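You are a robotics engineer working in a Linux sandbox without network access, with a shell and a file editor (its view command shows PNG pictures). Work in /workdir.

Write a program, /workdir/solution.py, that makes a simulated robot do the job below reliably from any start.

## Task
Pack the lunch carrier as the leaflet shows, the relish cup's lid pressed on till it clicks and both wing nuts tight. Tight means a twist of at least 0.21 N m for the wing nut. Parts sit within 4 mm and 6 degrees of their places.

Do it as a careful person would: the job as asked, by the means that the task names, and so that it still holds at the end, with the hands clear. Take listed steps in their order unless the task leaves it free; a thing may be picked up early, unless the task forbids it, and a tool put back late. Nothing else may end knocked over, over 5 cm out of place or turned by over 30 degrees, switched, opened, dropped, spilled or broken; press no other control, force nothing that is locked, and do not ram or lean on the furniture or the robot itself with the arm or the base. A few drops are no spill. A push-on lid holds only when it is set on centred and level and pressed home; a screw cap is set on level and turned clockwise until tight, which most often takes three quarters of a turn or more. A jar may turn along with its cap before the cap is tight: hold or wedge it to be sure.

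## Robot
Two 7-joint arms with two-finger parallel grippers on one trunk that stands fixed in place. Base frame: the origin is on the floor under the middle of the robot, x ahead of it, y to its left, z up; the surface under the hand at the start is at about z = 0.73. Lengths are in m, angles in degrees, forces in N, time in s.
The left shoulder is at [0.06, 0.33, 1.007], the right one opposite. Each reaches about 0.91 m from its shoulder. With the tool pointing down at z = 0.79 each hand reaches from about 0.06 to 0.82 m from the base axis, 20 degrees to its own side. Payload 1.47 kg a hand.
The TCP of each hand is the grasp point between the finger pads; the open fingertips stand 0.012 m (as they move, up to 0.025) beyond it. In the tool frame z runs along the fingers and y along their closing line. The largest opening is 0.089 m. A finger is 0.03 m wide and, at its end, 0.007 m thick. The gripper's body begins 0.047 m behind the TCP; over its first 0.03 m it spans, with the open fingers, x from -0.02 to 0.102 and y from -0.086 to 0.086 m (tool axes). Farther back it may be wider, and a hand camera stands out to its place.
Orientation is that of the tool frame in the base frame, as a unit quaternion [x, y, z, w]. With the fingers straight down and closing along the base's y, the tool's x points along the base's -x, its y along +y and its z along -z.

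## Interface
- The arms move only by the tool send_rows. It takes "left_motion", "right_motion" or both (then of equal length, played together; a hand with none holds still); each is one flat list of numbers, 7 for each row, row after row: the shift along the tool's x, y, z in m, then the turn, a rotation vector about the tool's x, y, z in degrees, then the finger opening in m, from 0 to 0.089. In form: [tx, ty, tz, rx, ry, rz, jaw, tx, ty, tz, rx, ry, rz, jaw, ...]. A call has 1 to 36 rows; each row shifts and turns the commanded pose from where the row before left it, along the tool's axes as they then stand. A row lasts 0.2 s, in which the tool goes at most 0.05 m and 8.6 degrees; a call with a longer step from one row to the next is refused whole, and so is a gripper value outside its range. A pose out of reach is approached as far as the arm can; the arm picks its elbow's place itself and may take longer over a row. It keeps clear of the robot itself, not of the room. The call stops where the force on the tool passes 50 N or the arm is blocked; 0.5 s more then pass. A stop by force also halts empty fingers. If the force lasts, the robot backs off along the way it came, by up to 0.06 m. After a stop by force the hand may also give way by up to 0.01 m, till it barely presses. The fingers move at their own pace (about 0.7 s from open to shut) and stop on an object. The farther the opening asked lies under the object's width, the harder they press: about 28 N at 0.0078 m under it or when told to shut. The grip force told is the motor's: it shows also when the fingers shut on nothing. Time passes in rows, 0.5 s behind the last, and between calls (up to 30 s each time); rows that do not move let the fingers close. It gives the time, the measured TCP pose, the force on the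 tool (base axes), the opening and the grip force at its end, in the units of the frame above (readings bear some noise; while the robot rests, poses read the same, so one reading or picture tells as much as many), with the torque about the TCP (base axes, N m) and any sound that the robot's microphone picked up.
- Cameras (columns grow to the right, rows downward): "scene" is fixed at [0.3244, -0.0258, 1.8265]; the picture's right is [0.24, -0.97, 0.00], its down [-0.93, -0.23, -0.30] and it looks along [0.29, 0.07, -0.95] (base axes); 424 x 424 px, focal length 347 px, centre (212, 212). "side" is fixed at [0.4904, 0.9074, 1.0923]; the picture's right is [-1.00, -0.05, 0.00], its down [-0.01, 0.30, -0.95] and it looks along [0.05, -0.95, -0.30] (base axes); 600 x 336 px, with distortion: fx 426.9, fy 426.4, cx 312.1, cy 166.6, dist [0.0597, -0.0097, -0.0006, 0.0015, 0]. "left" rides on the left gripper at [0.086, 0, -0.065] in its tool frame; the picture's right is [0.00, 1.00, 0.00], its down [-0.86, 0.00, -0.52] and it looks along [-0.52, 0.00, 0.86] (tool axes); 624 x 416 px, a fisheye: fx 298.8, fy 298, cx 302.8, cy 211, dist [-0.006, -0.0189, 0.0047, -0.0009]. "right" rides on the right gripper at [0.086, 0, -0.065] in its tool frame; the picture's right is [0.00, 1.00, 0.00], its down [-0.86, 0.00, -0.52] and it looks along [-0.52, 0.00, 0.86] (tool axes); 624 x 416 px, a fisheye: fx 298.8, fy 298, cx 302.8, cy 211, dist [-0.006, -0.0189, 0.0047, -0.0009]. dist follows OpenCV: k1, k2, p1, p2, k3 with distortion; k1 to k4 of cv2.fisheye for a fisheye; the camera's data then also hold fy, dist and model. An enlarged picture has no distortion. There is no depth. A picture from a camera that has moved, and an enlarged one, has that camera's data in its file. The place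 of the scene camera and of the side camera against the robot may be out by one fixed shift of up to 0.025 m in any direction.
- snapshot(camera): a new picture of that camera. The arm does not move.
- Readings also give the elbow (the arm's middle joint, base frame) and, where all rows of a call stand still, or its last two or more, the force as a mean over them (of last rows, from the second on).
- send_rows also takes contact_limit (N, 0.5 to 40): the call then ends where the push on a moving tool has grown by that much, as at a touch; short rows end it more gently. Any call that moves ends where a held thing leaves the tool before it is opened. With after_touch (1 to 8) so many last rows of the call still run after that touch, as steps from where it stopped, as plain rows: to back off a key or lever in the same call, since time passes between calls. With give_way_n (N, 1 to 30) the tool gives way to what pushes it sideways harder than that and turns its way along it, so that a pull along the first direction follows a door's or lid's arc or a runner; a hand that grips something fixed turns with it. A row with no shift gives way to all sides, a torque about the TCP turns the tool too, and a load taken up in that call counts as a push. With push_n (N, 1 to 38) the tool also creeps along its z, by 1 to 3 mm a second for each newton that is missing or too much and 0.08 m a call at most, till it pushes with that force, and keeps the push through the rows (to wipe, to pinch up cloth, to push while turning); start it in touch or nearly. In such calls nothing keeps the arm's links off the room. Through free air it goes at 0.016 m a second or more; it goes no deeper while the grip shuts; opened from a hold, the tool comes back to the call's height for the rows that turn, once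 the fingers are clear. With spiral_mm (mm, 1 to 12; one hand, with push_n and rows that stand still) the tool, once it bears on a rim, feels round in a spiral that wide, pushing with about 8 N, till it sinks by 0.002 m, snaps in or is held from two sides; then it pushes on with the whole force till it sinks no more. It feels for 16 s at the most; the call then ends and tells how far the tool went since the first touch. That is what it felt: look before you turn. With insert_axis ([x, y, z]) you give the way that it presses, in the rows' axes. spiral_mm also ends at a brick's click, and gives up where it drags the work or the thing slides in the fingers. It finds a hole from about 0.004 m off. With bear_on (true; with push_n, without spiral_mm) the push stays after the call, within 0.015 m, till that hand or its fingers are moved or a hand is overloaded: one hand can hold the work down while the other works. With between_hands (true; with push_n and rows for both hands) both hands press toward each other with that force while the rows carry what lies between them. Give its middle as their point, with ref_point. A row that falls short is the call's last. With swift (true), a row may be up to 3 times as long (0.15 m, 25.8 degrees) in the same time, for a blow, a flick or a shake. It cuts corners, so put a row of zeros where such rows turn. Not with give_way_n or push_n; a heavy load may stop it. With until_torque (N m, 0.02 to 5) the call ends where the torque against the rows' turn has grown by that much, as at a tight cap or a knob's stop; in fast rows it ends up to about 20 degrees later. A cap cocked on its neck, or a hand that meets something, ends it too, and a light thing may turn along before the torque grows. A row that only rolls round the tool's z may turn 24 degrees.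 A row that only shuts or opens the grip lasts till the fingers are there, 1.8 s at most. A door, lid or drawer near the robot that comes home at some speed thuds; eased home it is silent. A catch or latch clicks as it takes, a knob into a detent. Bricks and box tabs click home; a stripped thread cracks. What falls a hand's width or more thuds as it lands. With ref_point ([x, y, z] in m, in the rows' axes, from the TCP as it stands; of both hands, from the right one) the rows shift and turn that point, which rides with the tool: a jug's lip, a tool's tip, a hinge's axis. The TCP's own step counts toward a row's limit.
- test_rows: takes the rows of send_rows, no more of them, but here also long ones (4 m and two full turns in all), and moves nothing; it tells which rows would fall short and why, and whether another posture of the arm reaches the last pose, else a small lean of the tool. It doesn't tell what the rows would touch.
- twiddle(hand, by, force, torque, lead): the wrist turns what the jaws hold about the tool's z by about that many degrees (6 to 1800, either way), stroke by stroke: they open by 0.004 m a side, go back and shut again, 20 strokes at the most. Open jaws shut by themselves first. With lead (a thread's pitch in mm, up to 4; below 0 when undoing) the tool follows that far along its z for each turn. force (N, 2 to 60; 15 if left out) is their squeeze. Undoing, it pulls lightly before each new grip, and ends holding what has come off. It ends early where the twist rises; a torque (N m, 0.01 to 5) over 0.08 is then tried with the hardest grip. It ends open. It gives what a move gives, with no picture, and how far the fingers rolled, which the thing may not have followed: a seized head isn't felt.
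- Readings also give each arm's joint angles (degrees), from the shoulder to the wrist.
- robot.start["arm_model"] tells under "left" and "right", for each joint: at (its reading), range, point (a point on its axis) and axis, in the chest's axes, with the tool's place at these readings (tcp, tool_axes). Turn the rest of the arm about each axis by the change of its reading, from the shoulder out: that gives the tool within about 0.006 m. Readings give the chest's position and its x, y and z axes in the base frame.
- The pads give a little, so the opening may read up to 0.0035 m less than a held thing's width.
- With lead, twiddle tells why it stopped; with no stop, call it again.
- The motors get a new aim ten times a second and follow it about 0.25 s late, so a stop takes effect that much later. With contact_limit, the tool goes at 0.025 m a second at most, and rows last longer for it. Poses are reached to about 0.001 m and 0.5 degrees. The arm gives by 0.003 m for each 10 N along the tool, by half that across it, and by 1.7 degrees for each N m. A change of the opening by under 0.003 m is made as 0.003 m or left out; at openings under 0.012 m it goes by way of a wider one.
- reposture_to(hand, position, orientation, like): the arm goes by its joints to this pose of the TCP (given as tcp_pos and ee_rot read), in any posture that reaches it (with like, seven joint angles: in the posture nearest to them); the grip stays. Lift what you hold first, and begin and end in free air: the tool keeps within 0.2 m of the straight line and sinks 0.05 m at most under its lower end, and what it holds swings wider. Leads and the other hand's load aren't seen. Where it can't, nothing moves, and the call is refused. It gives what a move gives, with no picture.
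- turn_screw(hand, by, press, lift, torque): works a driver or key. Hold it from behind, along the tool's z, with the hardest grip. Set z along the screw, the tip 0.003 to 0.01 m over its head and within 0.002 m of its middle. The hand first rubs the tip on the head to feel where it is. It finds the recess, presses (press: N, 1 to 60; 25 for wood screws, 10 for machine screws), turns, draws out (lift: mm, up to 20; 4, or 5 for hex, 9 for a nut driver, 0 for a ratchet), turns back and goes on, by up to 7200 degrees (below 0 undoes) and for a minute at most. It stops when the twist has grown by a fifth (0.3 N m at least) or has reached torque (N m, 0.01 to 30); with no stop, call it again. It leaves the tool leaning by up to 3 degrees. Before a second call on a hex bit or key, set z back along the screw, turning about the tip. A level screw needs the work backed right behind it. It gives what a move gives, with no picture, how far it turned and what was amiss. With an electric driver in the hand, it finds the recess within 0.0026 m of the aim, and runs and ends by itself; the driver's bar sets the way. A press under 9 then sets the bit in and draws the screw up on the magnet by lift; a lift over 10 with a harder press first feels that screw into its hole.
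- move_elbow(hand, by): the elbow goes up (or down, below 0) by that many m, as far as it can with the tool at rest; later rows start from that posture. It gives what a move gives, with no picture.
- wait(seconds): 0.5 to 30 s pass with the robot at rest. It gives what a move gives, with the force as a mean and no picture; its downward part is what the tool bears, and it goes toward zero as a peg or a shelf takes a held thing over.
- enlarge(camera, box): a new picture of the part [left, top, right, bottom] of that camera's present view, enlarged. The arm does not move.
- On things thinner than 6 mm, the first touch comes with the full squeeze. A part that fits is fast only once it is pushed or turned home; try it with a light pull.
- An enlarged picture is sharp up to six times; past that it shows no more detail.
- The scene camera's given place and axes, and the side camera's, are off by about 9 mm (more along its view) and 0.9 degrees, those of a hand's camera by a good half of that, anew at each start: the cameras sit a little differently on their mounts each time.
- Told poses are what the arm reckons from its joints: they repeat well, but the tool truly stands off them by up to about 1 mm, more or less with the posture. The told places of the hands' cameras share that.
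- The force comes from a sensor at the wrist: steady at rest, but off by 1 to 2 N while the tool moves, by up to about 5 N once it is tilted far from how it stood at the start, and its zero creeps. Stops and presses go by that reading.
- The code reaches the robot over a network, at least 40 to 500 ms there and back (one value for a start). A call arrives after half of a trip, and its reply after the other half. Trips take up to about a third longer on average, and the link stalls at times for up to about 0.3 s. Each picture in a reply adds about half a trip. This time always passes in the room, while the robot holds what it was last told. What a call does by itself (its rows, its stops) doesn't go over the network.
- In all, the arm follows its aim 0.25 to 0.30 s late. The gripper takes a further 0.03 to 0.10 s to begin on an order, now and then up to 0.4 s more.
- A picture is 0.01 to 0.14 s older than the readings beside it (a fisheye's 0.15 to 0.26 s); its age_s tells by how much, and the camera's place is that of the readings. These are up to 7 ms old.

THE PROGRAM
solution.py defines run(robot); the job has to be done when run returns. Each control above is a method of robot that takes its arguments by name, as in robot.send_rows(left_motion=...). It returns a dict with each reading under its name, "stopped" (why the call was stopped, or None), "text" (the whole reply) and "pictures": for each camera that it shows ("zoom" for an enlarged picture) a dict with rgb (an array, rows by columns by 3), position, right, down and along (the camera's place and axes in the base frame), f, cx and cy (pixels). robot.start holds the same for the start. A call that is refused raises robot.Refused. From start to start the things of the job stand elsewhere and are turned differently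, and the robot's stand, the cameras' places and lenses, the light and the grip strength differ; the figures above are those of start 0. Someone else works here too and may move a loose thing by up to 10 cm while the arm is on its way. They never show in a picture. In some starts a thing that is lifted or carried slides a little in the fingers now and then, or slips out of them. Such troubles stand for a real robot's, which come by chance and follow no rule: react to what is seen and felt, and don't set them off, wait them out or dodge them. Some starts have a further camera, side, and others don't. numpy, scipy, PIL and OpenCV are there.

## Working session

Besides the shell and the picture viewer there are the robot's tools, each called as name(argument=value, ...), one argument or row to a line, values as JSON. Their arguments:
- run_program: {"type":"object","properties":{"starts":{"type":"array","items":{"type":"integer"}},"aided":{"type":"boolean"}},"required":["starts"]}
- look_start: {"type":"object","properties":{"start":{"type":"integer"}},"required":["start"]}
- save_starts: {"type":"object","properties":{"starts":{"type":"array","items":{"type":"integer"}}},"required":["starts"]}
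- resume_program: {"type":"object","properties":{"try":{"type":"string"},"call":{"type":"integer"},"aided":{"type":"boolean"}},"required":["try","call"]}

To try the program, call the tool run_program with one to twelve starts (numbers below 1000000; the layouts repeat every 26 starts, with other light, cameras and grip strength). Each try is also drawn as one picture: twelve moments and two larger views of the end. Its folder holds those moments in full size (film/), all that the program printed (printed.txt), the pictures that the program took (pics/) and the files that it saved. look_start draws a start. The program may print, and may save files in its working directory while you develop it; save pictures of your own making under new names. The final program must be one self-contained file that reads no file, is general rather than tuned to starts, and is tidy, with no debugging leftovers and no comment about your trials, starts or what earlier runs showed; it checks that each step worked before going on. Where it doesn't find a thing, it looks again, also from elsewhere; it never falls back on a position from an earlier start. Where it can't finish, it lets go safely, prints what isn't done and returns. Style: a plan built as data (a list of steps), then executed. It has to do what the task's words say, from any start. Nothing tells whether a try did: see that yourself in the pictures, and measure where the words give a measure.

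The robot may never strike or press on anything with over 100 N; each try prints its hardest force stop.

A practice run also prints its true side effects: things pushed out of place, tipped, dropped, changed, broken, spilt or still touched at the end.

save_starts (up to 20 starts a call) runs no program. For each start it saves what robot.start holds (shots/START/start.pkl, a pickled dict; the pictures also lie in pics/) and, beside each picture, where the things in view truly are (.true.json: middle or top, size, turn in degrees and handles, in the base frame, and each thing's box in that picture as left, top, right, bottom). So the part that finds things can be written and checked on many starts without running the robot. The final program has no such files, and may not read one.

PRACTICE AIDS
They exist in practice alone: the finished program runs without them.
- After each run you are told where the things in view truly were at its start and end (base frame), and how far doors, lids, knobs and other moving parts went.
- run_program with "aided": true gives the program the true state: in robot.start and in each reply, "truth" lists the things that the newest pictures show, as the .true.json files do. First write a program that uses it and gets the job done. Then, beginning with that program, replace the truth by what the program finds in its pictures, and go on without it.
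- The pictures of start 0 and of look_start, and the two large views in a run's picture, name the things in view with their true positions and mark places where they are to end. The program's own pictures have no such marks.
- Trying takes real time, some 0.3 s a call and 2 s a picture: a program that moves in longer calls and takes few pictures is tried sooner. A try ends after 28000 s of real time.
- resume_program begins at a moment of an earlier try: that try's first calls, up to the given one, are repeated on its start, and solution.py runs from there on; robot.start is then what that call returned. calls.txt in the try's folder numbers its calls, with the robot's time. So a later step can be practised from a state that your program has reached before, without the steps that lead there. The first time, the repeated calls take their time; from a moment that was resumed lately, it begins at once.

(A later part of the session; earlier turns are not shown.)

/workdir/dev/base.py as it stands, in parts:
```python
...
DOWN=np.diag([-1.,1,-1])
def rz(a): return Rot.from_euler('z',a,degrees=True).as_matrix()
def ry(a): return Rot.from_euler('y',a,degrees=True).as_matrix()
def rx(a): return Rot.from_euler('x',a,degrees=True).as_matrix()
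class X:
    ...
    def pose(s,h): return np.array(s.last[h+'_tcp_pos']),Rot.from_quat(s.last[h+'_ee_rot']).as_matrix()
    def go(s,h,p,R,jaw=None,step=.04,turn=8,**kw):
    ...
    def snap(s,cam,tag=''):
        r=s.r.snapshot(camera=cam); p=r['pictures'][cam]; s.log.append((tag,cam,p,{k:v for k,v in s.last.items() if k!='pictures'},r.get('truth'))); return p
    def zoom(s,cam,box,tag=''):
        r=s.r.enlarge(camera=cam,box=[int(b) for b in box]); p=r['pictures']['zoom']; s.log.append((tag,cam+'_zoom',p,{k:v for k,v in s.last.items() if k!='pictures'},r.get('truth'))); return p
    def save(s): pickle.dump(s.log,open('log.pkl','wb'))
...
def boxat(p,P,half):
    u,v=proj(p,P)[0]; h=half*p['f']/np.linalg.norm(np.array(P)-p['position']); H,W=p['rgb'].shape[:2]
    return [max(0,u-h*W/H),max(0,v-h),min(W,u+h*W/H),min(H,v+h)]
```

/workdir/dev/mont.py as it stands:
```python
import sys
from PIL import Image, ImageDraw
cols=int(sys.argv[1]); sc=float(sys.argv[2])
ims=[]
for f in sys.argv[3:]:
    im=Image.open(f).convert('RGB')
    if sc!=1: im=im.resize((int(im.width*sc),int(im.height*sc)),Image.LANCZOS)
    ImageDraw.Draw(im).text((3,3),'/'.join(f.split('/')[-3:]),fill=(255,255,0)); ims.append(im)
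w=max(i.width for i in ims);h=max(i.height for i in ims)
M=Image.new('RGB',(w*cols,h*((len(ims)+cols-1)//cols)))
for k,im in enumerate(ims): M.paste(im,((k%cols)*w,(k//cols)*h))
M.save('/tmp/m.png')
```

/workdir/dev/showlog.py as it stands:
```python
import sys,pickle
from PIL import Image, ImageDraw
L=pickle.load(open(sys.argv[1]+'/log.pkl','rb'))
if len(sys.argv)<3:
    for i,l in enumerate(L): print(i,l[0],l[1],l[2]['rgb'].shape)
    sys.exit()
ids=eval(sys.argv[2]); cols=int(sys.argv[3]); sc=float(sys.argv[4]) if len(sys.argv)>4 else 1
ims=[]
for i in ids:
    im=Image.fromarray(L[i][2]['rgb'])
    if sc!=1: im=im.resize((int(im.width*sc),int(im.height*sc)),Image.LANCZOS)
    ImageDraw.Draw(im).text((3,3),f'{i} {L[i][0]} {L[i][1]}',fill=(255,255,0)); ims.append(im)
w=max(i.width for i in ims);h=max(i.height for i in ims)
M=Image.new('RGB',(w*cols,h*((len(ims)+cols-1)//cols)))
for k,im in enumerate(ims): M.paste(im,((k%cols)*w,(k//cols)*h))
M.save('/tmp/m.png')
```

View /tmp/m.png

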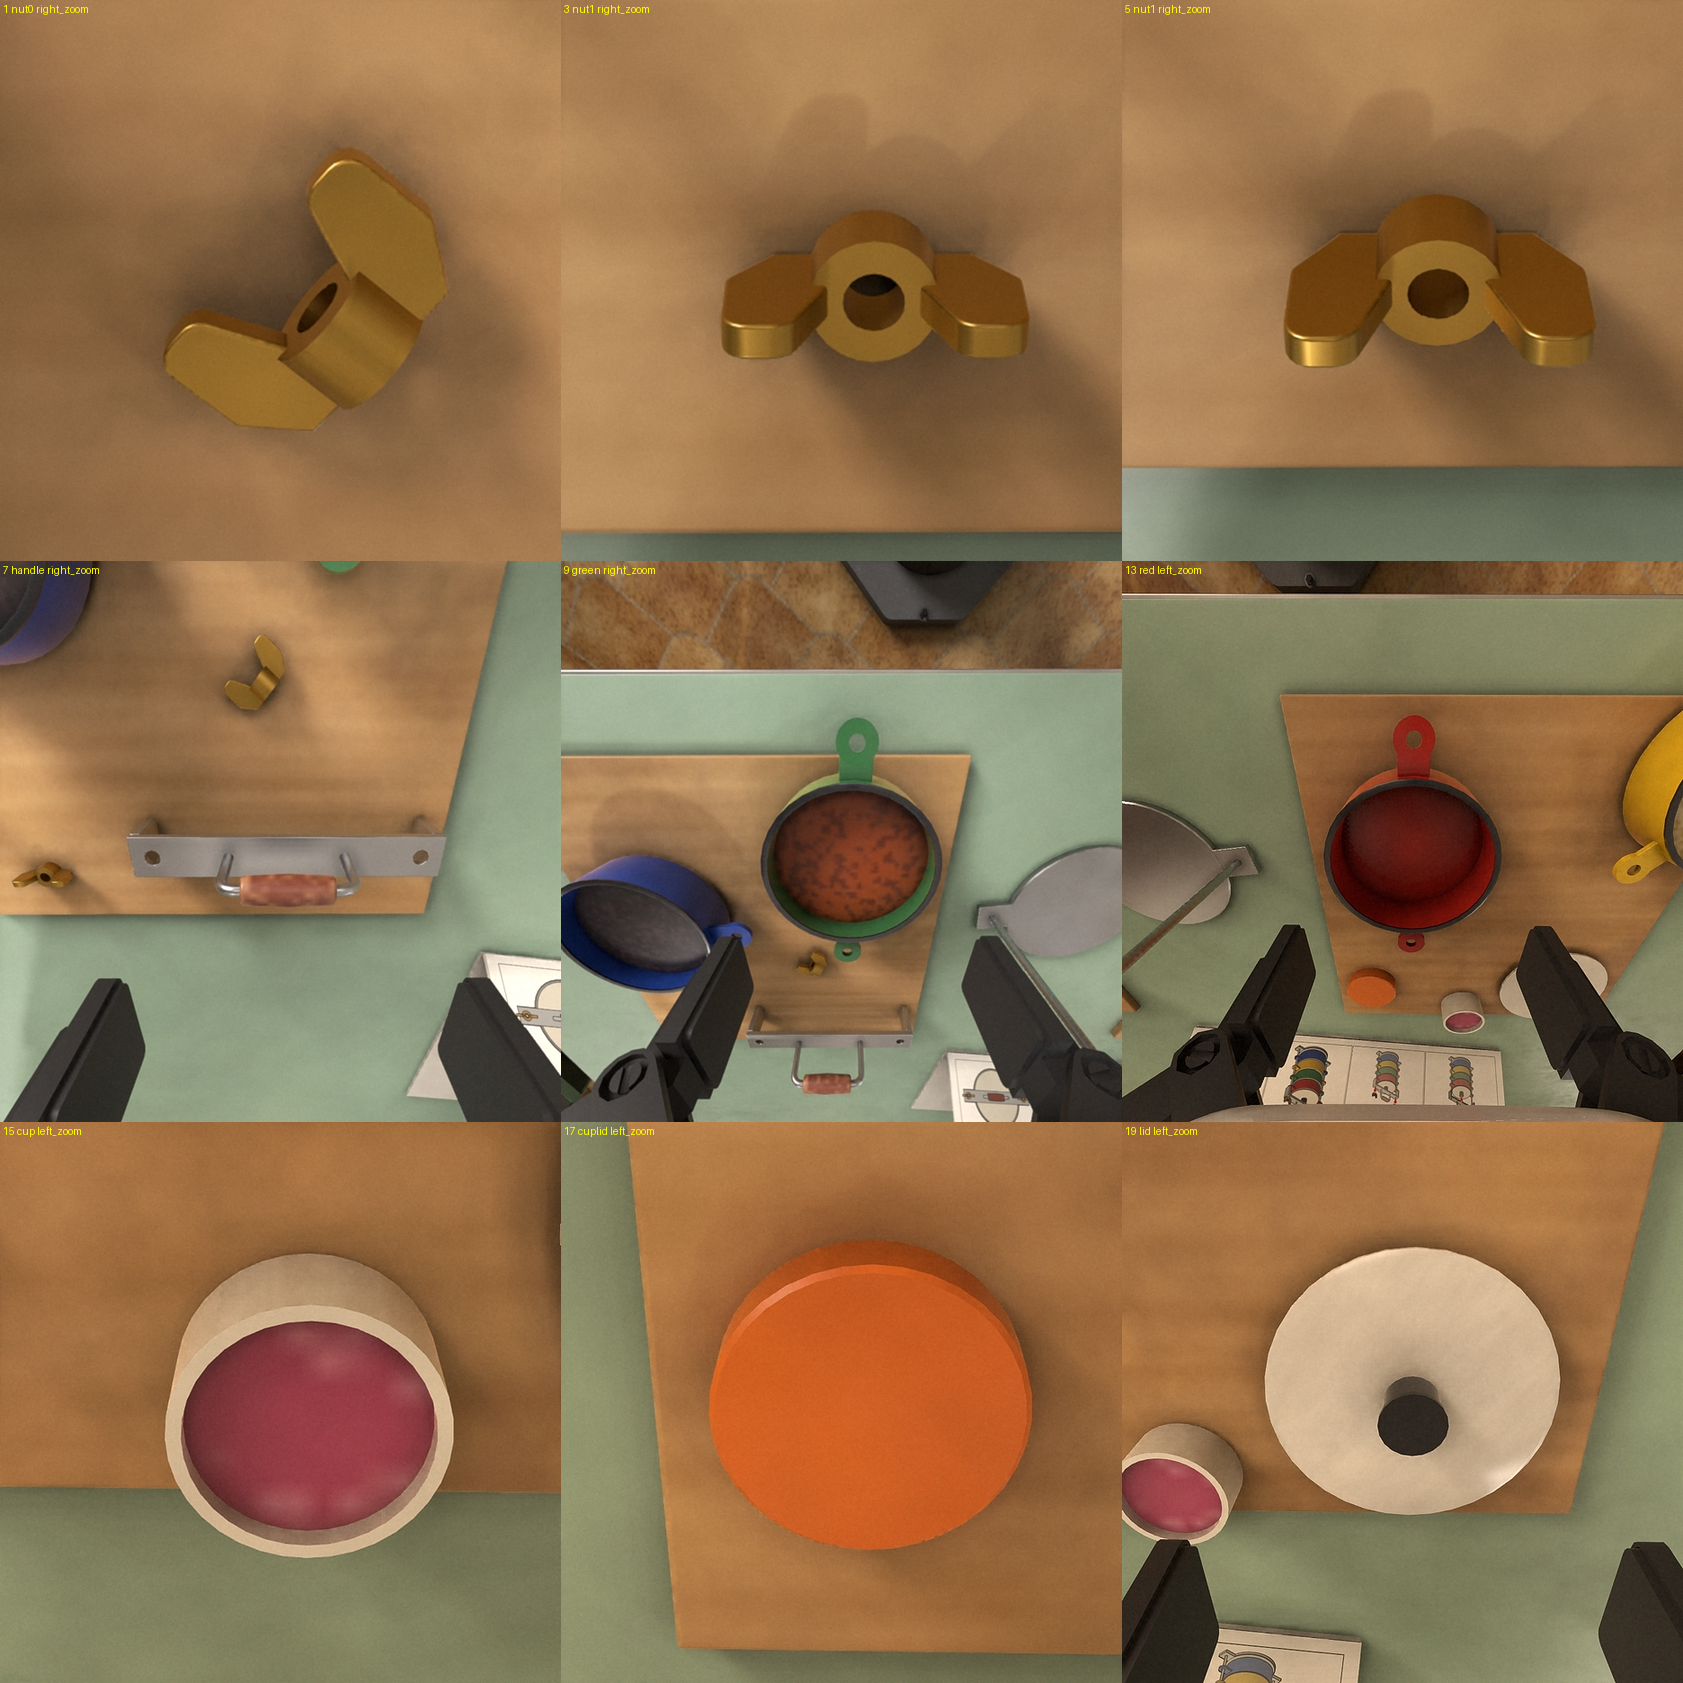

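```bash
cd /workdir; head -c 2700 runs/004_start6/printed.txt | tail -c 800; python3 dev/showlog.py runs/004_start6 "[21,23,24,25,28,29,30,31,32,33]" 3 0.9
```

```text
es', 'left_elbow', 'right_tcp_pos', 'right_ee_rot', 'right_force', 'right_wrist_torque', 'right_opening', 'right_grasp_force', 'right_joint angles', 'right_elbow', "right joints allow a turn about the tool's z of", 'chest position', 'chest axes', 'truth', 'pictures']) [] clock: 2.0
left_tcp_pos: [0.3885, 0.2527, 1.0672]
left_ee_rot: [0.002, 1.0, 0.001, 0.0]
left_force: [-0.1, 0.1, 0.0]
left_wrist_torque: [0.0, -0.02, 0.0]
left_opening: 0.0888
left_grasp_force: 0.1
left_joint angles: [66.8, -38.1, -38.2, 125.3, -22.6, 86.7, -143.7]
left_elbow: [0.0309, 0.479, 1.2629]
right_tcp_pos: [0.4495, -0.3006, 1.0295]
right_ee_rot: [-0.001, 1.0, 0.001, 0.0]
right_force: [0.3, -0.3, 0.2]
right_wrist_torque: [0.04, 0.05, 0.0]
right_opening: 0.0888
right_grasp_force: 0.0
right_joint angles: [23.4, -17.8,
```

View /tmp/m.png

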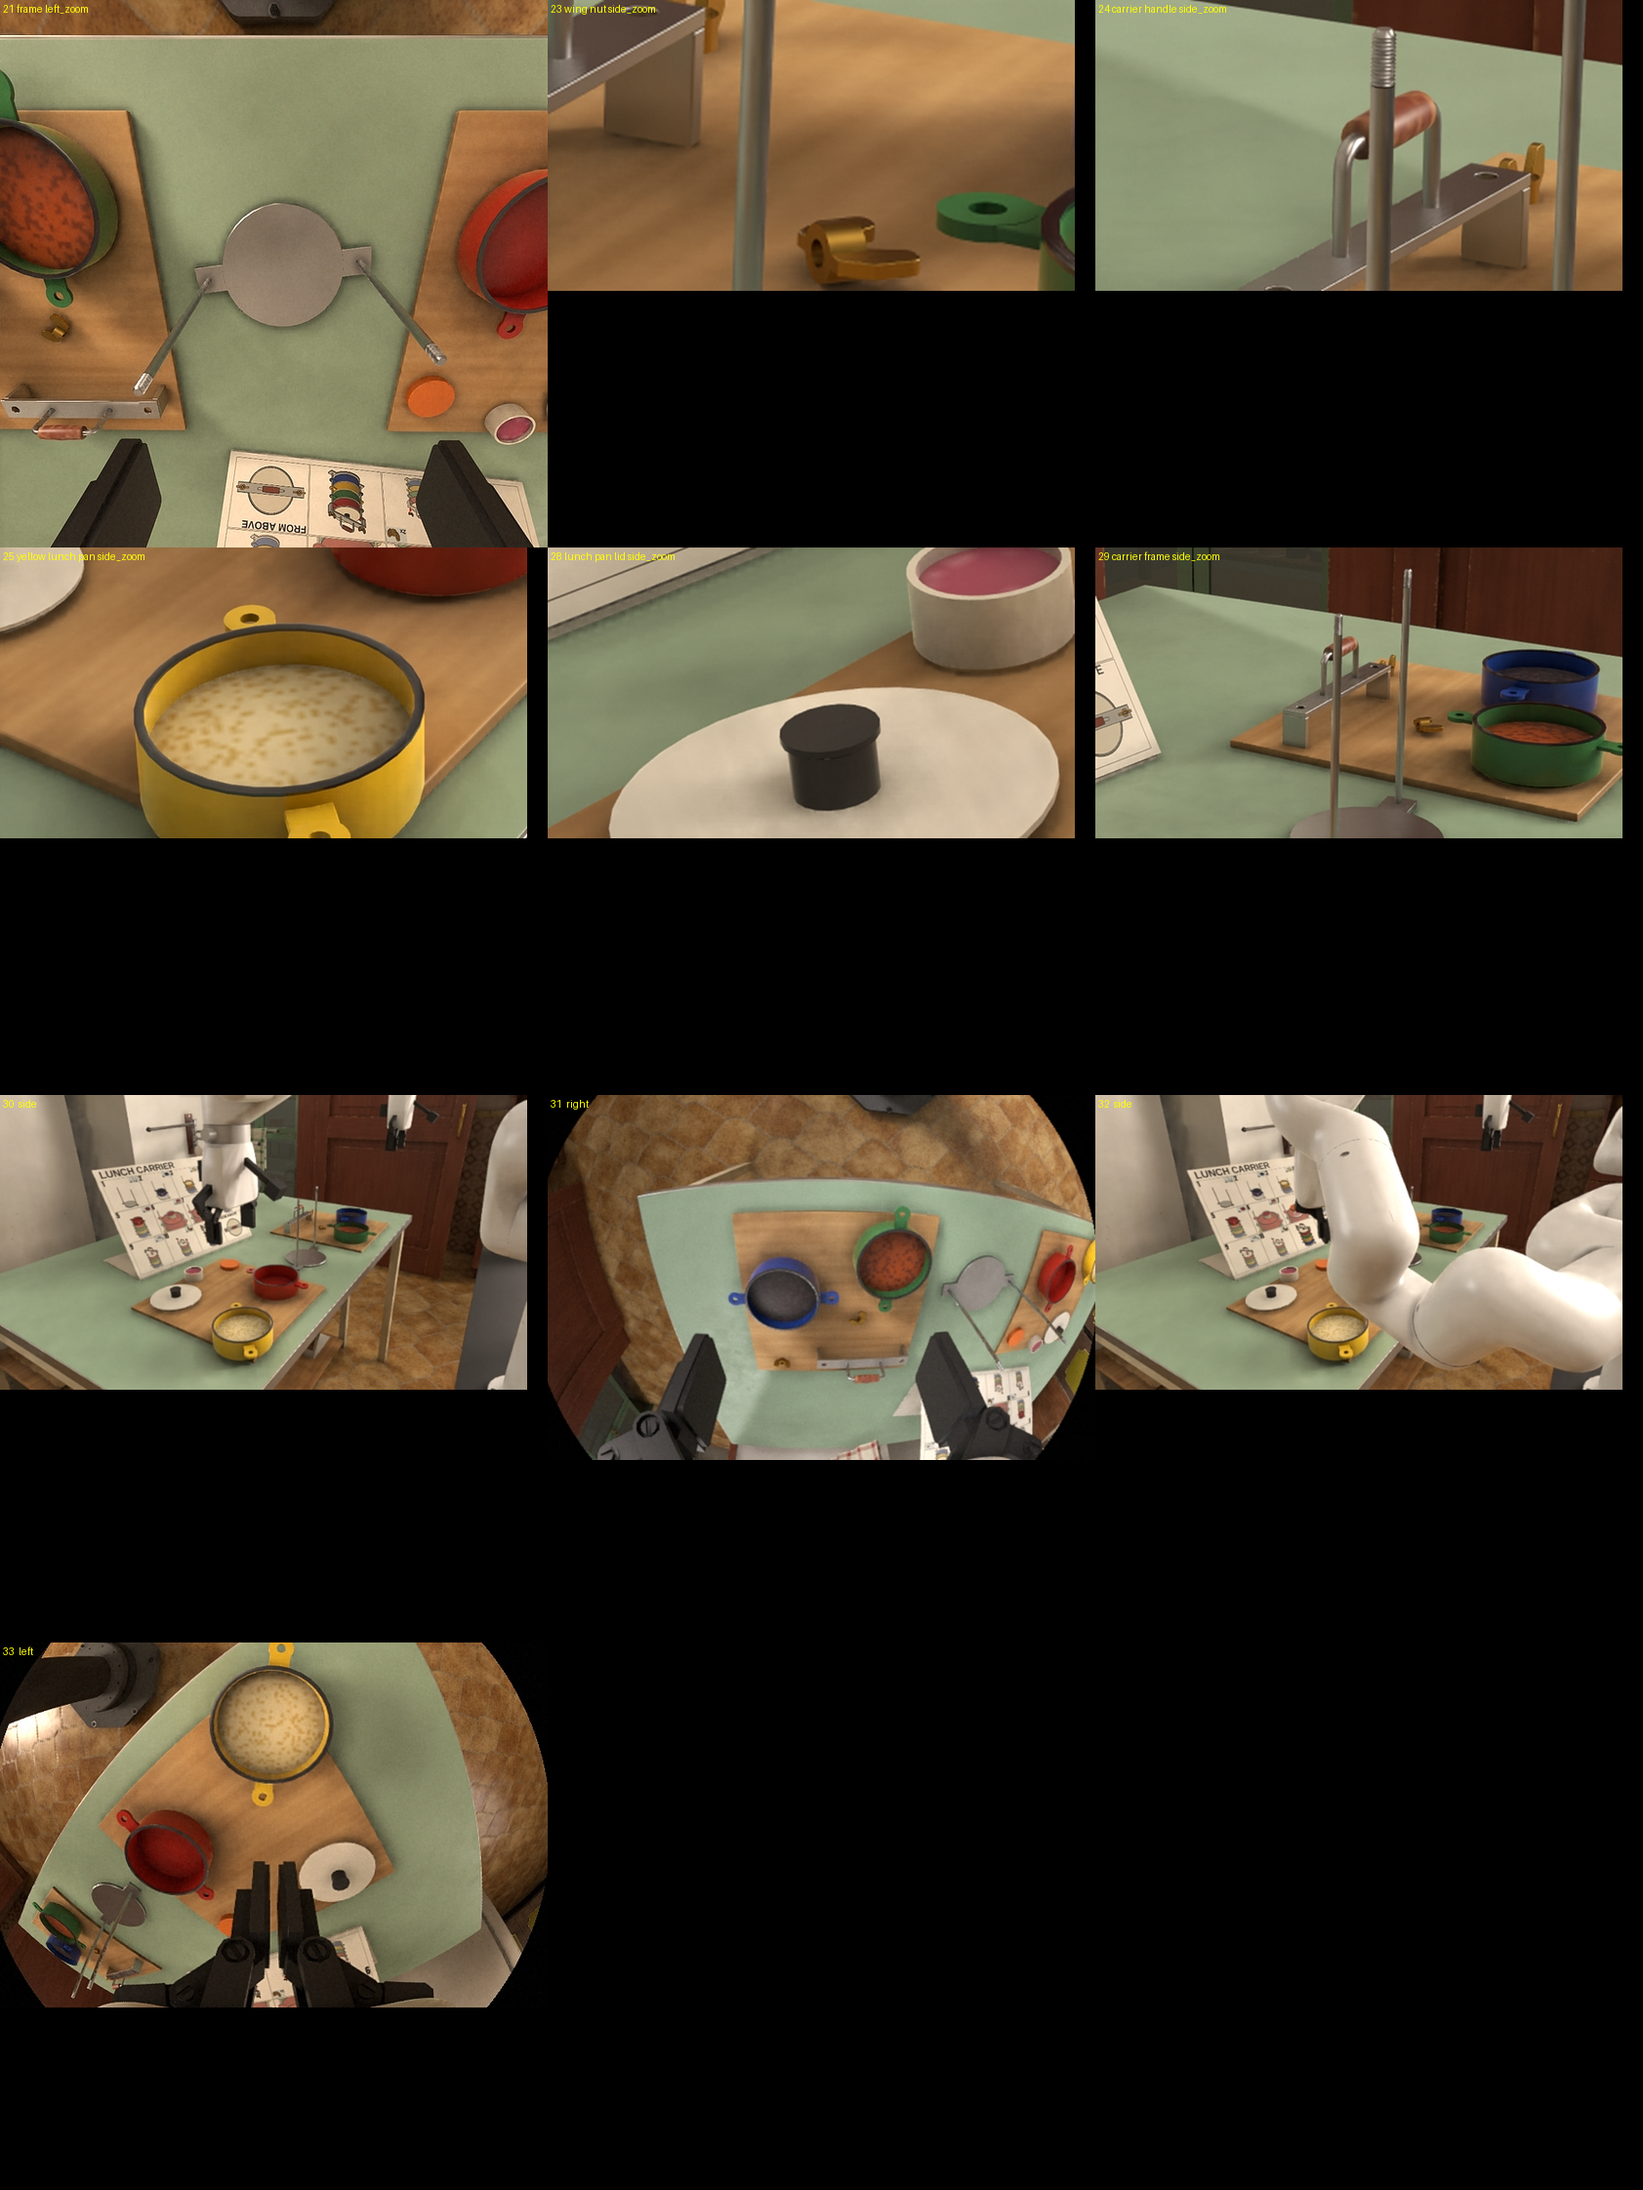

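```bash
cd /workdir; cat dev/base.py > solution.py; cat >> solution.py <<'E'
def run(robot):
    x=X(robot)
    T={}
    for t in robot.start['truth']: T.setdefault(t['name'],[]).append(t)
    c=lambda n,i=0: np.array(T[n][i]['centre'])
    def rest(): x.last=robot.wait(seconds=.6)
    # gripper shape
    x.go('left',[.5,.35,.95],DOWN); rest(); p=x.snap('side')
    x.zoom('side',boxat(p,[.5,.35,1.03],.13),'grip0')
    x.go('left',[.5,.35,.95],DOWN@rz(-90)); rest()
    x.zoom('side',boxat(p,[.5,.35,1.03],.13),'grip90')
    x.zoom('side',boxat(p,[.5,.35,.975],.06),'grip90')
    x.go('left',[.5,.35,.95],DOWN@rz(-90),jaw=.004); rest();rest()
    x.zoom('side',boxat(p,[.5,.35,1.03],.13),'grip90c')
    x.zoom('side',boxat(p,[.5,.35,.975],.06),'grip90c')
    x.go('left',[.45,.35,1.0],DOWN,jaw=.089)
    for h,name,sg in (('left','red lunch pan',-1),('right','green lunch pan',1)):
        P=c(name)+[0,0,.02]
        x.go(h,P+[-.05,0,.2],DOWN@rz(sg*10))
        x.go(h,P+[-.05,0,.1],DOWN@rz(sg*10))
        for jaw in (.089,.06,.03,.012):
            x.go(h,P+[-.05,0,.1],DOWN@rz(sg*10),jaw=jaw); rest(); rest()
            x.snap(h,f'finger{jaw}'); x.zoom(h,[130,190,480,416],f'finger{jaw}')
        for psi,tx,ty,d in ((20,0,0,.08),(90,0,0,.08),(180,0,0,.08),(270,0,0,.08),(270,0,0,.18),(180,0,0,.18),(90,0,0,.18),(90,0,-20,.14),(90,20,0,.14),(90,-20,0,.14),(40,0,20,.12),(20,0,0,.2)):
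            R=DOWN@rz(sg*psi)@rx(tx)@ry(ty)
            x.go(h,P-R@np.array([0,0,d]),R,jaw=.089); rest()
            if d==.08 and psi==20: p=x.snap(h,'cal')
            q=dict(x.log[-1][2]) 
            pp,RR=x.pose(h); q=dict(p); C=RR@np.array([[0,-.8563,-.5164],[1,0,0],[0,-.5164,.8563]])
            q.update(position=pp+RR@[.086,0,-.065],right=C[:,0],down=C[:,1],along=C[:,2])
            x.zoom(h,boxat(q,P,.085),'cal'); print(h,psi,x.last[h+'_joint angles'],x.last[h+'_elbow'],x.last[h+'_force'])
        x.go(h,[.45,-sg*.35,1.0],DOWN@rz(sg*10))
    x.save()
E
```

```text
(no output)
```

run_program(
  starts=[0],
  aided=true,
)

```text
start 0: the program ran to its end; ended at 149 s after 134 calls; force stops 0; side effects: none; picture: runs/005_start0/film.png
truly, at the start (base frame, m): carrier frame middle [0.586, -0.031, 0.83], turned -96.0 degrees; blue lunch pan middle [0.529, -0.406, 0.759], turned 154.0 degrees; yellow lunch pan middle [0.504, 0.374, 0.759], turned -144.0 degrees; green lunch pan middle [0.56, -0.24, 0.759], turned 0.0 degrees; red lunch pan middle [0.56, 0.18, 0.759], turned 0.0 degrees; relish cup middle [0.748, 0.238, 0.75], turned 87.0 degrees; lunch pan lid middle [0.733, 0.335, 0.751], turned -90.0 degrees; carrier handle middle [0.735, -0.26, 0.778], turned -90.0 degrees; relish cup lid middle [0.735, 0.138, 0.744], turned -90.0 degrees; wing nut middle [0.722, -0.376, 0.745], turned 38.0 degrees; wing nut middle [0.694, -0.328, 0.745], turned -32.0 degrees; parts board middle [0.63, -0.315, 0.734], turned -90.0 degrees; parts board middle [0.63, 0.255, 0.734], turned -90.0 degrees
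truly, at the end (base frame, m): carrier frame middle [0.586, -0.031, 0.83], turned -96.0 degrees; blue lunch pan middle [0.529, -0.406, 0.759], turned 154.0 degrees; yellow lunch pan middle [0.504, 0.374, 0.759], turned -144.0 degrees; green lunch pan middle [0.56, -0.24, 0.759], turned 0.0 degrees; red lunch pan middle [0.56, 0.18, 0.759], turned 0.0 degrees; relish cup middle [0.748, 0.238, 0.75], turned 87.0 degrees; lunch pan lid middle [0.733, 0.335, 0.751], turned -90.0 degrees; carrier handle middle [0.735, -0.26, 0.778], turned -90.0 degrees; relish cup lid middle [0.735, 0.138, 0.744], turned -90.0 degrees; wing nut middle [0.722, -0.376, 0.745], turned 38.0 degrees; wing nut middle [0.694, -0.328, 0.745], turned -32.0 degrees; parts board middle [0.63, -0.315, 0.734], turned -90.0 degrees; parts board middle [0.63, 0.255, 0.734], turned -90.0 degrees
left 20 [61.2, 25.2, -48.8, 112.8, 23.5, 52.6, -159.5] [0.1701, 0.212, 1.2571] [0.2, 0.8, 0.0]
left 90 [71.7, 32.8, -62.4, 111.6, 34.9, 57.4, -97.1] [0.16, 0.174, 1.2399] [-0.1, 0.3, 0.2]
left 180 [79.0, 45.6, -75.1, 110.3, 49.5, 65.5, -16.2] [0.1511, 0.1249, 1.2017] [0.3, -0.1, 0.1]
left 270 [81.8, 59.3, -84.7, 108.8, 61.6, 76.1, 67.9] [0.1481, 0.0861, 1.1529] [0.1, 0.1, 0.2]
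left 270 [82.7, 53.0, -93.3, 101.6, 53.2, 85.9, 71.4] [0.1411, 0.106, 1.1861] [0.1, 0.0, 0.3]
left 180 [82.4, 38.1, -83.0, 103.0, 39.2, 75.6, -10.0] [0.136, 0.1531, 1.2338] [0.3, 0.1, 0.6]
left 90 [75.7, 22.9, -68.0, 104.9, 23.1, 67.7, -89.9] [0.1399, 0.2141, 1.2692] [0.1, 0.0, 0.2]
left 90 [77.7, 39.7, -63.3, 96.2, 16.5, 71.3, -77.7] [0.1501, 0.1391, 1.2171] [0.2, 0.2, 0.0]
left 90 [126.8, 17.1, -106.3, 139.0, 18.9, 28.1, -82.6] [0.057, 0.2421, 1.2909] [0.2, -0.1, 0.4]
left 90 [39.5, 47.9, -45.4, 66.3, 32.1, 98.1, -92.5] [0.271, 0.2053, 1.176] [0.3, 0.3, 0.1]
left 40 [35.7, 34.7, -37.8, 87.7, 33.3, 82.5, -149.8] [0.2421, 0.239, 1.2242] [0.1, 0.2, 0.6]
left 20 [55.9, 12.9, -43.2, 103.1, 9.6, 67.8, -150.0] [0.1468, 0.2649, 1.2839] [0.1, 0.1, 0.3]
right 20 [-7.3, 15.6, 18.3, 117.1, -6.3, 48.2, -145.4] [0.188, -0.3301, 1.2761] [-0.3, 0.2, 0.2]
right 90 [0.6, 14.9, 10.1, 117.2, -3.3, 48.1, -77.6] [0.1852, -0.3199, 1.2772] [-0.3, 0.2, 0.2]
right 180 [10.5, 14.8, -0.2, 117.2, 0.1, 48.0, 10.2] [0.1839, -0.307, 1.277] [-0.4, 0.3, 0.2]
right 270 [20.5, 15.2, -10.7, 116.8, 3.4, 48.6, 98.0] [0.182, -0.295, 1.2762] [-0.3, 0.3, 0.1]
right 270 [20.5, 7.8, -11.0, 109.1, 2.0, 63.3, 98.8] [0.1491, -0.3081, 1.29] [-0.5, 0.4, 0.1]
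right 180 [15.0, 7.7, -5.1, 109.2, 0.6, 63.0, 9.5] [0.1489, -0.3111, 1.2903] [-0.6, 0.3, 0.2]
right 90 [9.5, 7.7, 0.6, 109.0, 0.1, 63.4, -79.9] [0.1502, -0.3139, 1.2898] [-0.2, 0.4, 0.2]
right 90 [20.5, 18.3, 2.8, 103.2, -20.9, 68.3, -57.2] [0.1921, -0.2781, 1.2693] [-0.5, 0.0, 0.1]
right 90 [5.5, 37.0, 3.9, 72.6, 0.7, 90.3, -81.1] [0.2771, -0.306, 1.21] [-0.4, 0.1, 0.3]
right 90 [6.9, -8.2, 5.2, 142.9, -7.4, 26.0, -71.5] [0.0691, -0.3241, 1.3042] [0.0, 0.3, -0.2]
right 40 [3.5, 28.4, -2.5, 90.1, 14.1, 77.2, -143.9] [0.2449, -0.3211, 1.24] [-0.5, 0.2, 0.2]
right 20 [9.8, 6.6, 0.3, 107.0, 0.1, 66.3, -150.1] [0.145, -0.3149, 1.292] [-0.1, 0.0, 0.0]
```

```bash
cd /workdir; python3 dev/showlog.py runs/005_start0 | tr '\n' ';'; python3 dev/showlog.py runs/005_start0 "[1,2,3,4,5,7,9,13]" 2 1.2; python3 -c "
from PIL import Image
import pickle
L=pickle.load(open('runs/005_start0/log.pkl','rb'))
M=Image.new('RGB',(1800,664+624))
for k,i in enumerate([1,2,4,3,5]): M.paste(Image.fromarray(L[i][2]['rgb']),((k%3)*600,(k//3)*332))
for k,i in enumerate([7,13]): M.paste(Image.fromarray(L[i][2]['rgb']),(k*624,664))
M.save('/tmp/m.png')
for i in (1,2,3,4,5,7): print({k:v for k,v in L[i][2].items() if k!='rgb'})
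"
```

```text
0  side (336, 600, 3);1 grip0 side_zoom (332, 600, 3);2 grip90 side_zoom (332, 600, 3);3 grip90 side_zoom (332, 600, 3);4 grip90c side_zoom (332, 600, 3);5 grip90c side_zoom (332, 600, 3);6 finger0.089 left (416, 624, 3);7 finger0.089 left_zoom (624, 624, 3);8 finger0.06 left (416, 624, 3);9 finger0.06 left_zoom (624, 624, 3);10 finger0.03 left (416, 624, 3);11 finger0.03 left_zoom (624, 624, 3);12 finger0.012 left (416, 624, 3);13 finger0.012 left_zoom (624, 624, 3);14 cal left (416, 624, 3);15 cal left_zoom (624, 624, 3);16 cal left_zoom (624, 624, 3);17 cal left_zoom (624, 624, 3);18 cal left_zoom (624, 624, 3);19 cal left_zoom (624, 624, 3);20 cal left_zoom (624, 624, 3);21 cal left_zoom (624, 624, 3);22 cal left_zoom (624, 624, 3);23 cal left_zoom (624, 624, 3);24 cal left_zoom (624, 624, 3);25 cal left_zoom (624, 624, 3);26 cal left_zoom (624, 624, 3);27 finger0.089 right (416, 624, 3);28 finger0.089 right_zoom (624, 624, 3);29 finger0.06 right (416, 624, 3);30 finger0.06 right_zoom (624, 624, 3);31 finger0.03 right (416, 624, 3);32 finger0.03 right_zoom (624, 624, 3);33 finger0.012 right (416, 624, 3);34 finger0.012 right_zoom (624, 624, 3);35 cal right (416, 624, 3);36 cal right_zoom (624, 624, 3);37 cal right_zoom (624, 624, 3);38 cal right_zoom (624, 624, 3);39 cal right_zoom (624, 624, 3);40 cal right_zoom (624, 624, 3);41 cal right_zoom (624, 624, 3);42 cal right_zoom (624, 624, 3);43 cal right_zoom (624, 624, 3);44 cal right_zoom (624, 624, 3);45 cal right_zoom (624, 624, 3);46 cal right_zoom (624, 624, 3);47 cal right_zoom (624, 624, 3);{'position': array([0.4904, 0.9074, 1.0923]), 'right': array([-0.9989, -0.0475,  0.    ]), 'down': array([-0.0143,  0.3011, -0.9535]), 'along': array([ 0.0453, -0.9524, -0.3015]), 'f': 732.8, 'cx': 279.7, 'cy':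 291.0, 'age_s': 0.015}
{'position': array([0.4904, 0.9074, 1.0923]), 'right': array([-0.9989, -0.0475,  0.    ]), 'down': array([-0.0143,  0.3011, -0.9535]), 'along': array([ 0.0453, -0.9524, -0.3015]), 'f': 732.8, 'cx': 279.7, 'cy': 291.0, 'age_s': 0.026}
{'position': array([0.4904, 0.9074, 1.0923]), 'right': array([-0.9989, -0.0475,  0.    ]), 'down': array([-0.0143,  0.3011, -0.9535]), 'along': array([ 0.0453, -0.9524, -0.3015]), 'f': 1575.9, 'cx': 254.7, 'cy': 322.8, 'age_s': 0.022}
{'position': array([0.4904, 0.9074, 1.0923]), 'right': array([-0.9989, -0.0475,  0.    ]), 'down': array([-0.0143,  0.3011, -0.9535]), 'along': array([ 0.0453, -0.9524, -0.3015]), 'f': 732.8, 'cx': 279.7, 'cy': 291.0, 'age_s': 0.018}
{'position': array([0.4904, 0.9074, 1.0923]), 'right': array([-0.9989, -0.0475,  0.    ]), 'down': array([-0.0143,  0.3011, -0.9535]), 'along': array([ 0.0453, -0.9524, -0.3015]), 'f': 1575.9, 'cx': 254.7, 'cy': 322.8, 'age_s': 0.024}
{'position': array([0.4255, 0.1638, 0.943 ]), 'right': array([-0.1711,  0.9853,  0.0017]), 'down': array([0.8433, 0.1456, 0.5174]), 'along': array([ 0.5095,  0.09  , -0.8558]), 'f': 367.8, 'cx': 306.2, 'cy': 142.5, 'age_s': 0.245}
```

View /tmp/m.png

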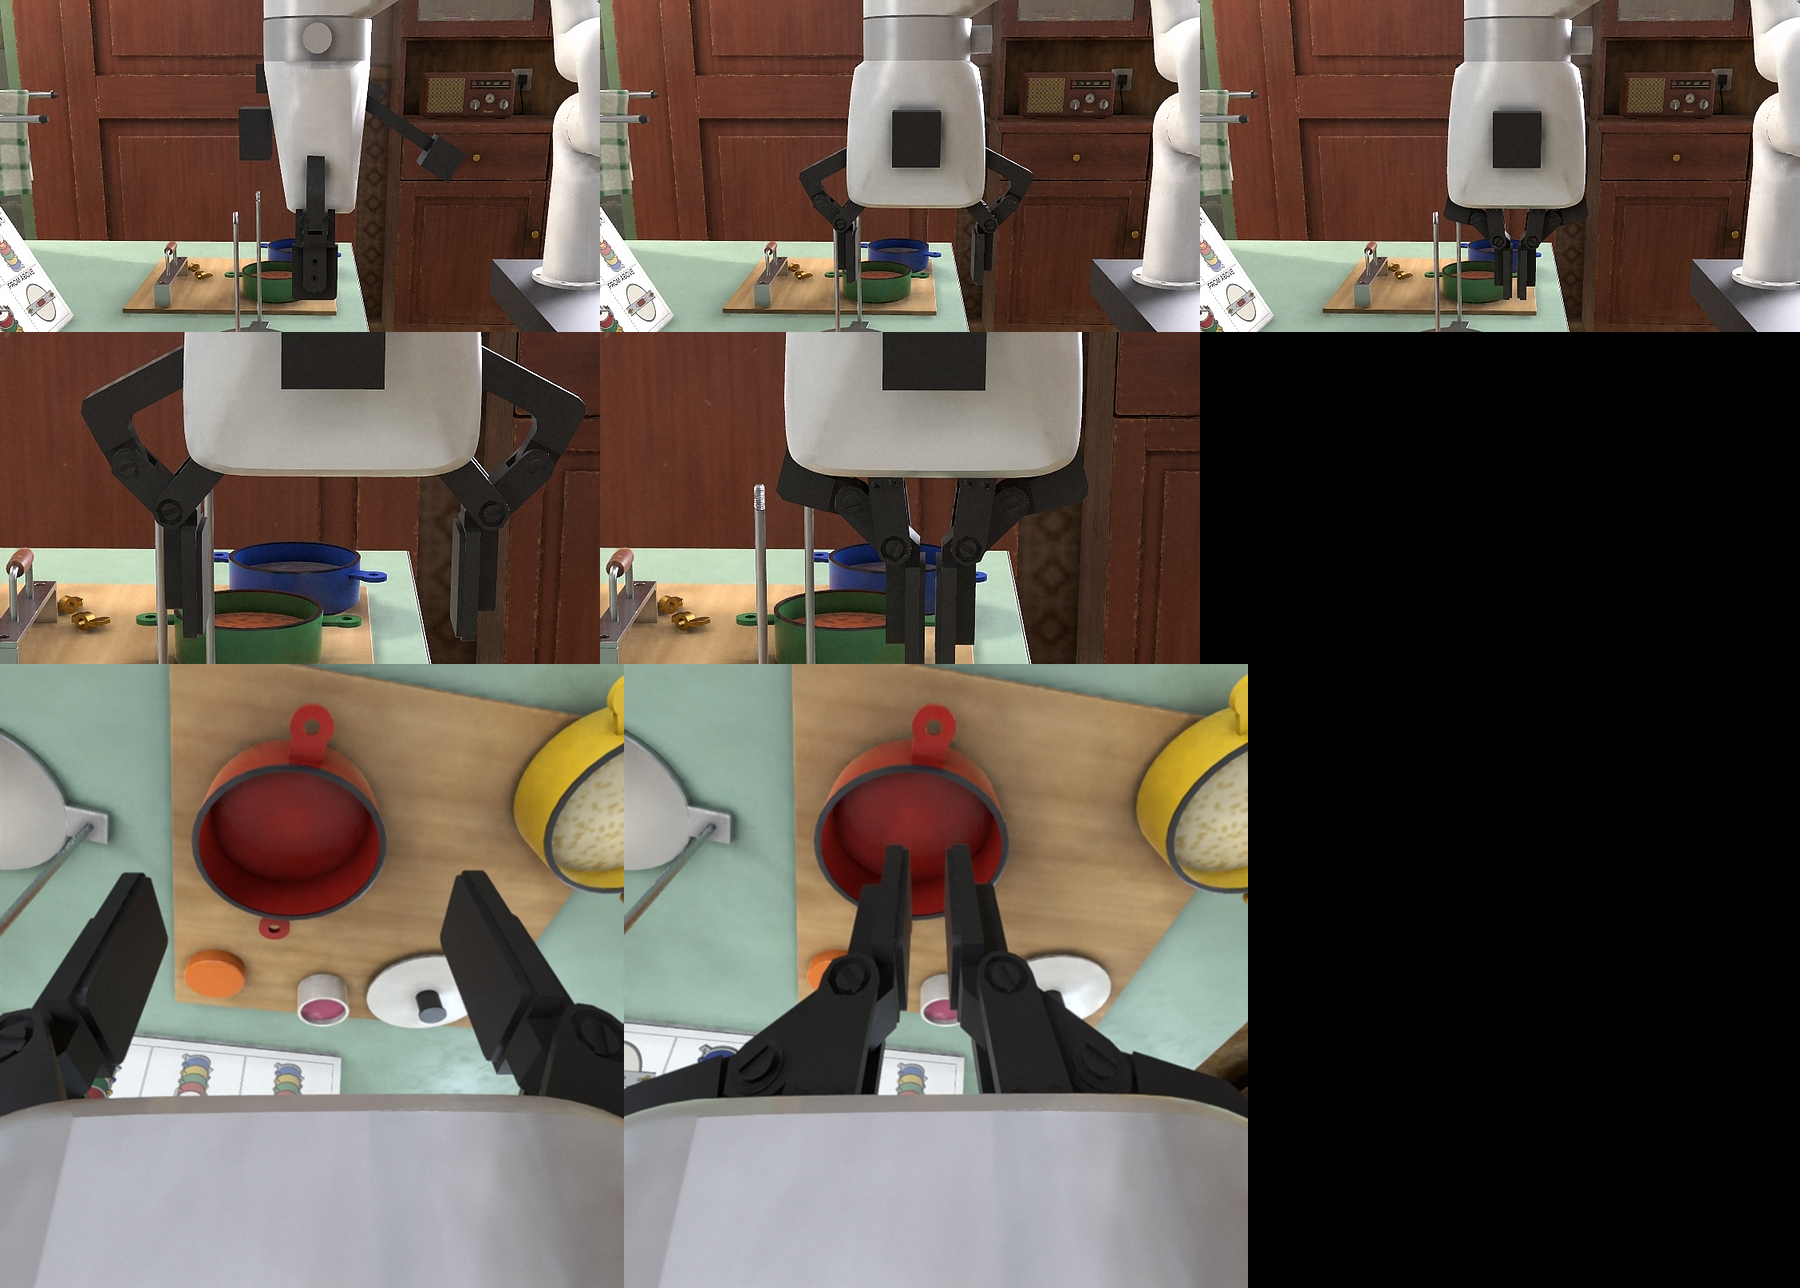

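```bash
cd /workdir; cat > dev/geo.py <<'E'
import numpy as np, cv2
from scipy.spatial.transform import Rotation
MM=.001
def rot(axis,deg):
    axis=np.asarray(axis,float); return Rotation.from_rotvec(axis/np.linalg.norm(axis)*deg,degrees=True).as_matrix()
def pose(p=(0,0,0),R=np.eye(3)):
    T=np.eye(4);T[:3,:3]=R;T[:3,3]=p;return T
def inv(T): return pose(-T[:3,:3].T@T[:3,3],T[:3,:3].T)
def carry(T,P): return np.asarray(P,float)@T[:3,:3].T+T[:3,3]
def twist(v): return pose(v[:3],Rotation.from_rotvec(v[3:6]).as_matrix())
X,Y,Z=np.eye(3)
class View:
    def __init__(s,pic,fix=np.eye(4)):
        s.rgb=pic['rgb']; s.img=cv2.GaussianBlur(pic['rgb'].astype(np.float32),(0,0),.7)
        R=Rotation.from_matrix(np.c_[pic['right'],pic['down'],pic['along']]).as_matrix()
        s.told=pose(pic['position'],R); s.T=s.told@fix
        s.f=np.array([pic['f'],pic.get('fy',pic['f'])]); s.c=np.array([pic['cx'],pic['cy']])-.5
        s.k=pic['dist'] if pic.get('model')=='fisheye' else None
    def pix(s,C):
        if s.k is None: return s.c+s.f*C[...,:2]/np.maximum(C[...,2:],1e-4)
        r=np.hypot(C[...,0],C[...,1])[...,None]+1e-12; t=np.arctan2(r,C[...,2:]); k=s.k
        return s.c+s.f*C[...,:2]/r*t*(1+k[0]*t**2+k[1]*t**4+k[2]*t**6+k[3]*t**8)
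    def project(s,P): return s.pix(carry(inv(s.T),P))
def circle(c,r,n,a0=0,a1=360):
    a=np.radians(a0+(np.arange(n)+.5)*(a1-a0)/n); e=np.c_[np.cos(a),np.sin(a),0*a]
    return np.asarray(c)+r*e,np.c_[-e[:,1],e[:,0],0*a]
def line(a,b,n):
    a,b=np.asarray(a,float),np.asarray(b,float); t=((np.arange(n)+.5)/n)[:,None]
    return a+t*(b-a),np.tile((b-a)/np.linalg.norm(b-a),(n,1))
def sample(img,uv):
    uv=uv.astype(np.float32); return cv2.remap(img,uv[...,0],uv[...,1],cv2.INTER_LINEAR,borderMode=cv2.BORDER_REPLICATE)
def edges(view,P,D,reach):
    uv=view.project(P); t=view.project(P+D*1e-4)-uv; t/=np.linalg.norm(t,axis=1,keepdims=True)+1e-12
    n=np.c_[t[:,1],-t[:,0]]; s=np.arange(-reach-1,reach+1.01,.5)
    prof=sum(sample(view.img,uv[:,None]+s[None,:,None]*n[:,None]+k*t[:,None]) for k in(-1.5,0,1.5))/3
    g=np.linalg.norm(prof[:,2:]-prof[:,:-2],axis=2); s=s[1:-1]
    pk=(g[:,1:-1]>=g[:,:-2])&(g[:,1:-1]>g[:,2:])
    sc=np.where(pk,g[:,1:-1],0)*np.exp(-.5*(s[1:-1]/reach)**2*2); i=sc.argmax(1)+1; r=np.arange(len(P))
    a,b,c=g[r,i-1],g[r,i],g[r,i+1]; off=s[i]+.5*.5*(a-c)/np.minimum(a-2*b+c,-1e-6)
    H,W=view.img.shape[:2]; ok=(sc.max(1)>3)&(uv[:,0]>reach)&(uv[:,0]<W-reach)&(uv[:,1]>reach)&(uv[:,1]<H-reach)
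    return uv+off[:,None]*n,n,ok
def draw(view,P,col=(0,255,255),im=None,sc=1):
    if im is None: im=cv2.resize(view.rgb,None,fx=sc,fy=sc,interpolation=cv2.INTER_CUBIC)
    for u,v in (view.project(P)+.5)*sc-.5:
        if abs(u)<1e4 and abs(v)<1e4: cv2.circle(im,(int(round(u)),int(round(v))),1,col,-1)
    return im
E
cat > dev/ba.py <<'E'
import sys,pickle; sys.path.insert(0,'/workdir/dev')
from geo import *
from scipy.optimize import least_squares
from PIL import Image
L=pickle.load(open(sys.argv[1]+'/log.pkl','rb'))
def pan(g,eye):
    Ro,Ri,d,rh,re,ze=g
    parts=[circle((0,0,0),Ro,90),circle((0,0,0),Ri,90)]
    for s in(1,-1):
        if s*eye[0]>-.03:
            parts+=[circle((s*d,0,ze),rh,16),circle((s*d,0,ze),re,16,-90+(s<0)*180,90+(s<0)*180)]
    return np.vstack([p[0] for p in parts]),np.vstack([p[1] for p in parts])
out={}
for h,name in(('left','red lunch pan'),('right','green lunch pan')):
    ls=[l for l in L if l[0]=='cal' and l[1]==h+'_zoom']
    t=[t for l in ls for t in l[4] if t['name']==name][0]
    V=[View(l[2]) for l in ls]; T0=pose([*t['centre'][:2],.781],rot(Z,t['yaw']))
    g0=np.array([.056,.052,.074,.0045,.011,-.01])
    x=np.r_[np.zeros(12),g0]
    def setx(x):
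        for v in V: v.T=v.told@twist(x[:6])
        return T0@twist(x[6:12])
    # first: the dark ridge
    for reach in(30,20,10):
        T=setx(x); M=[]
        for v in V:
            P,D=circle((0,0,0),.054,90); P=carry(T,P);D=D@T[:3,:3].T
            uv=v.project(P); tt=v.project(P+D*1e-4)-uv; tt/=np.linalg.norm(tt,axis=1,keepdims=True); n=np.c_[tt[:,1],-tt[:,0]]
            s=np.arange(-reach,reach+1); pr=sample(cv2.GaussianBlur(v.img,(0,0),2),uv[:,None]+s[None,:,None]*n[:,None])
            cost=2*(pr.max(2)-pr.min(2))+abs(pr.mean(2)-65); M.append((uv+s[cost.argmin(1)][:,None]*n,n))
        def res(y):
            T=setx(np.r_[y,np.zeros(6),g0]); P=carry(T,circle((0,0,0),.054,90)[0])
            return np.concatenate([((v.project(P)-m[0])*m[1]).sum(1) for v,m in zip(V,M)])
        x[:6]=least_squares(res,x[:6],loss='cauchy',f_scale=2,x_scale=.001).x
    for reach in(6,5,4,3,2,2):
        T=setx(x); eyes=[carry(inv(T),v.T[:3,3]) for v in V]; M=[]
        for v,e in zip(V,eyes):
            P,D=pan(x[12:],e); M.append(edges(v,carry(T,P),D@T[:3,:3].T,reach))
        def res(x):
            T=setx(x)
            return np.concatenate([((v.project(carry(T,pan(x[12:],e)[0]))-m[0])*m[1]).sum(1)*m[2] for v,m,e in zip(V,M,eyes)])
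        r=least_squares(res,x,loss='cauchy',f_scale=1,x_scale=.001); x=r.x
    print(h,'mount',(x[:3]*1000).round(2),np.degrees(x[3:6]).round(3),'pan',(x[6:9]*1000).round(2),np.degrees(x[9:12]).round(2),'geo',(x[12:]*1000).round(2),'med',np.median(abs(r.fun)))
    out[h]=x[:6]
    T=setx(x); ims=[]
    for v,e,m in zip(V,eyes,M):
        P=carry(T,pan(x[12:],e)[0])
        rr=least_squares(lambda y:((v.project(P+y)-m[0])*m[1]).sum(1)*m[2],np.zeros(3),loss='cauchy',f_scale=.5,x_scale=.001)
        print('   ',(rr.x*1000).round(2),np.median(abs(rr.fun)).round(2)); ims.append(draw(v,P))
    Image.fromarray(np.hstack([ims[0],ims[5],ims[8]])).save(f'/tmp/{h}.png')
pickle.dump(out,open(sys.argv[1]+'/mount.pkl','wb'))
E
python3 dev/ba.py runs/005_start0; python3 dev/mont.py 1 0.9 /tmp/left.png /tmp/right.png
```

```text
left mount [ 1.23  3.36 -4.03] [ 0.199 -0.006  0.66 ] pan [-1.24 -1.22 -2.62] [-0.08  0.21 -0.39] geo [56.16 52.16 74.12  4.08 10.92 -7.33] med 0.3138406111706201
    [ 0.29  0.09 -0.  ] 0.14
    [-0.    0.04  0.02] 0.11
    [ 0.05 -0.07  0.15] 0.14
    [ 0.08  0.33 -0.08] 0.14
    [ 0.15  0.13 -0.07] 0.15
    [-0.38 -0.04  0.44] 0.21
    [-0.09 -0.02 -0.1 ] 0.14
    [ 0.08  0.44 -0.08] 0.18
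    [-0.11 -0.01 -0.64] 0.17
    [ 0.16 -0.11  0.48] 0.12
    [ 0.17 -0.24  0.45] 0.12
    [-0.05 -0.23  0.01] 0.15
right mount [ 1.11  1.22 -7.11] [-0.246  0.064  0.023] pan [ 0.23  0.21 -1.28] [-0.11  0.08 -0.38] geo [56.   52.08 73.98  4.1  10.91 -7.46] med 0.22919138548465395
    [0.14 0.06 0.01] 0.15
    [-0.03  0.11  0.14] 0.15
    [-0.05 -0.07  0.08] 0.16
    [ 0.1  -0.04  0.1 ] 0.13
    [-0.1   0.   -0.02] 0.15
    [0.07 0.   0.44] 0.2
    [0.07 0.13 0.09] 0.2
    [ 0.06 -0.01  0.2 ] 0.22
    [-0.15  0.14 -0.24] 0.19
    [-0.05  0.06 -0.02] 0.15
    [ 0.03 -0.12 -0.1 ] 0.18
    [ 0.04 -0.11  0.  ] 0.17
```

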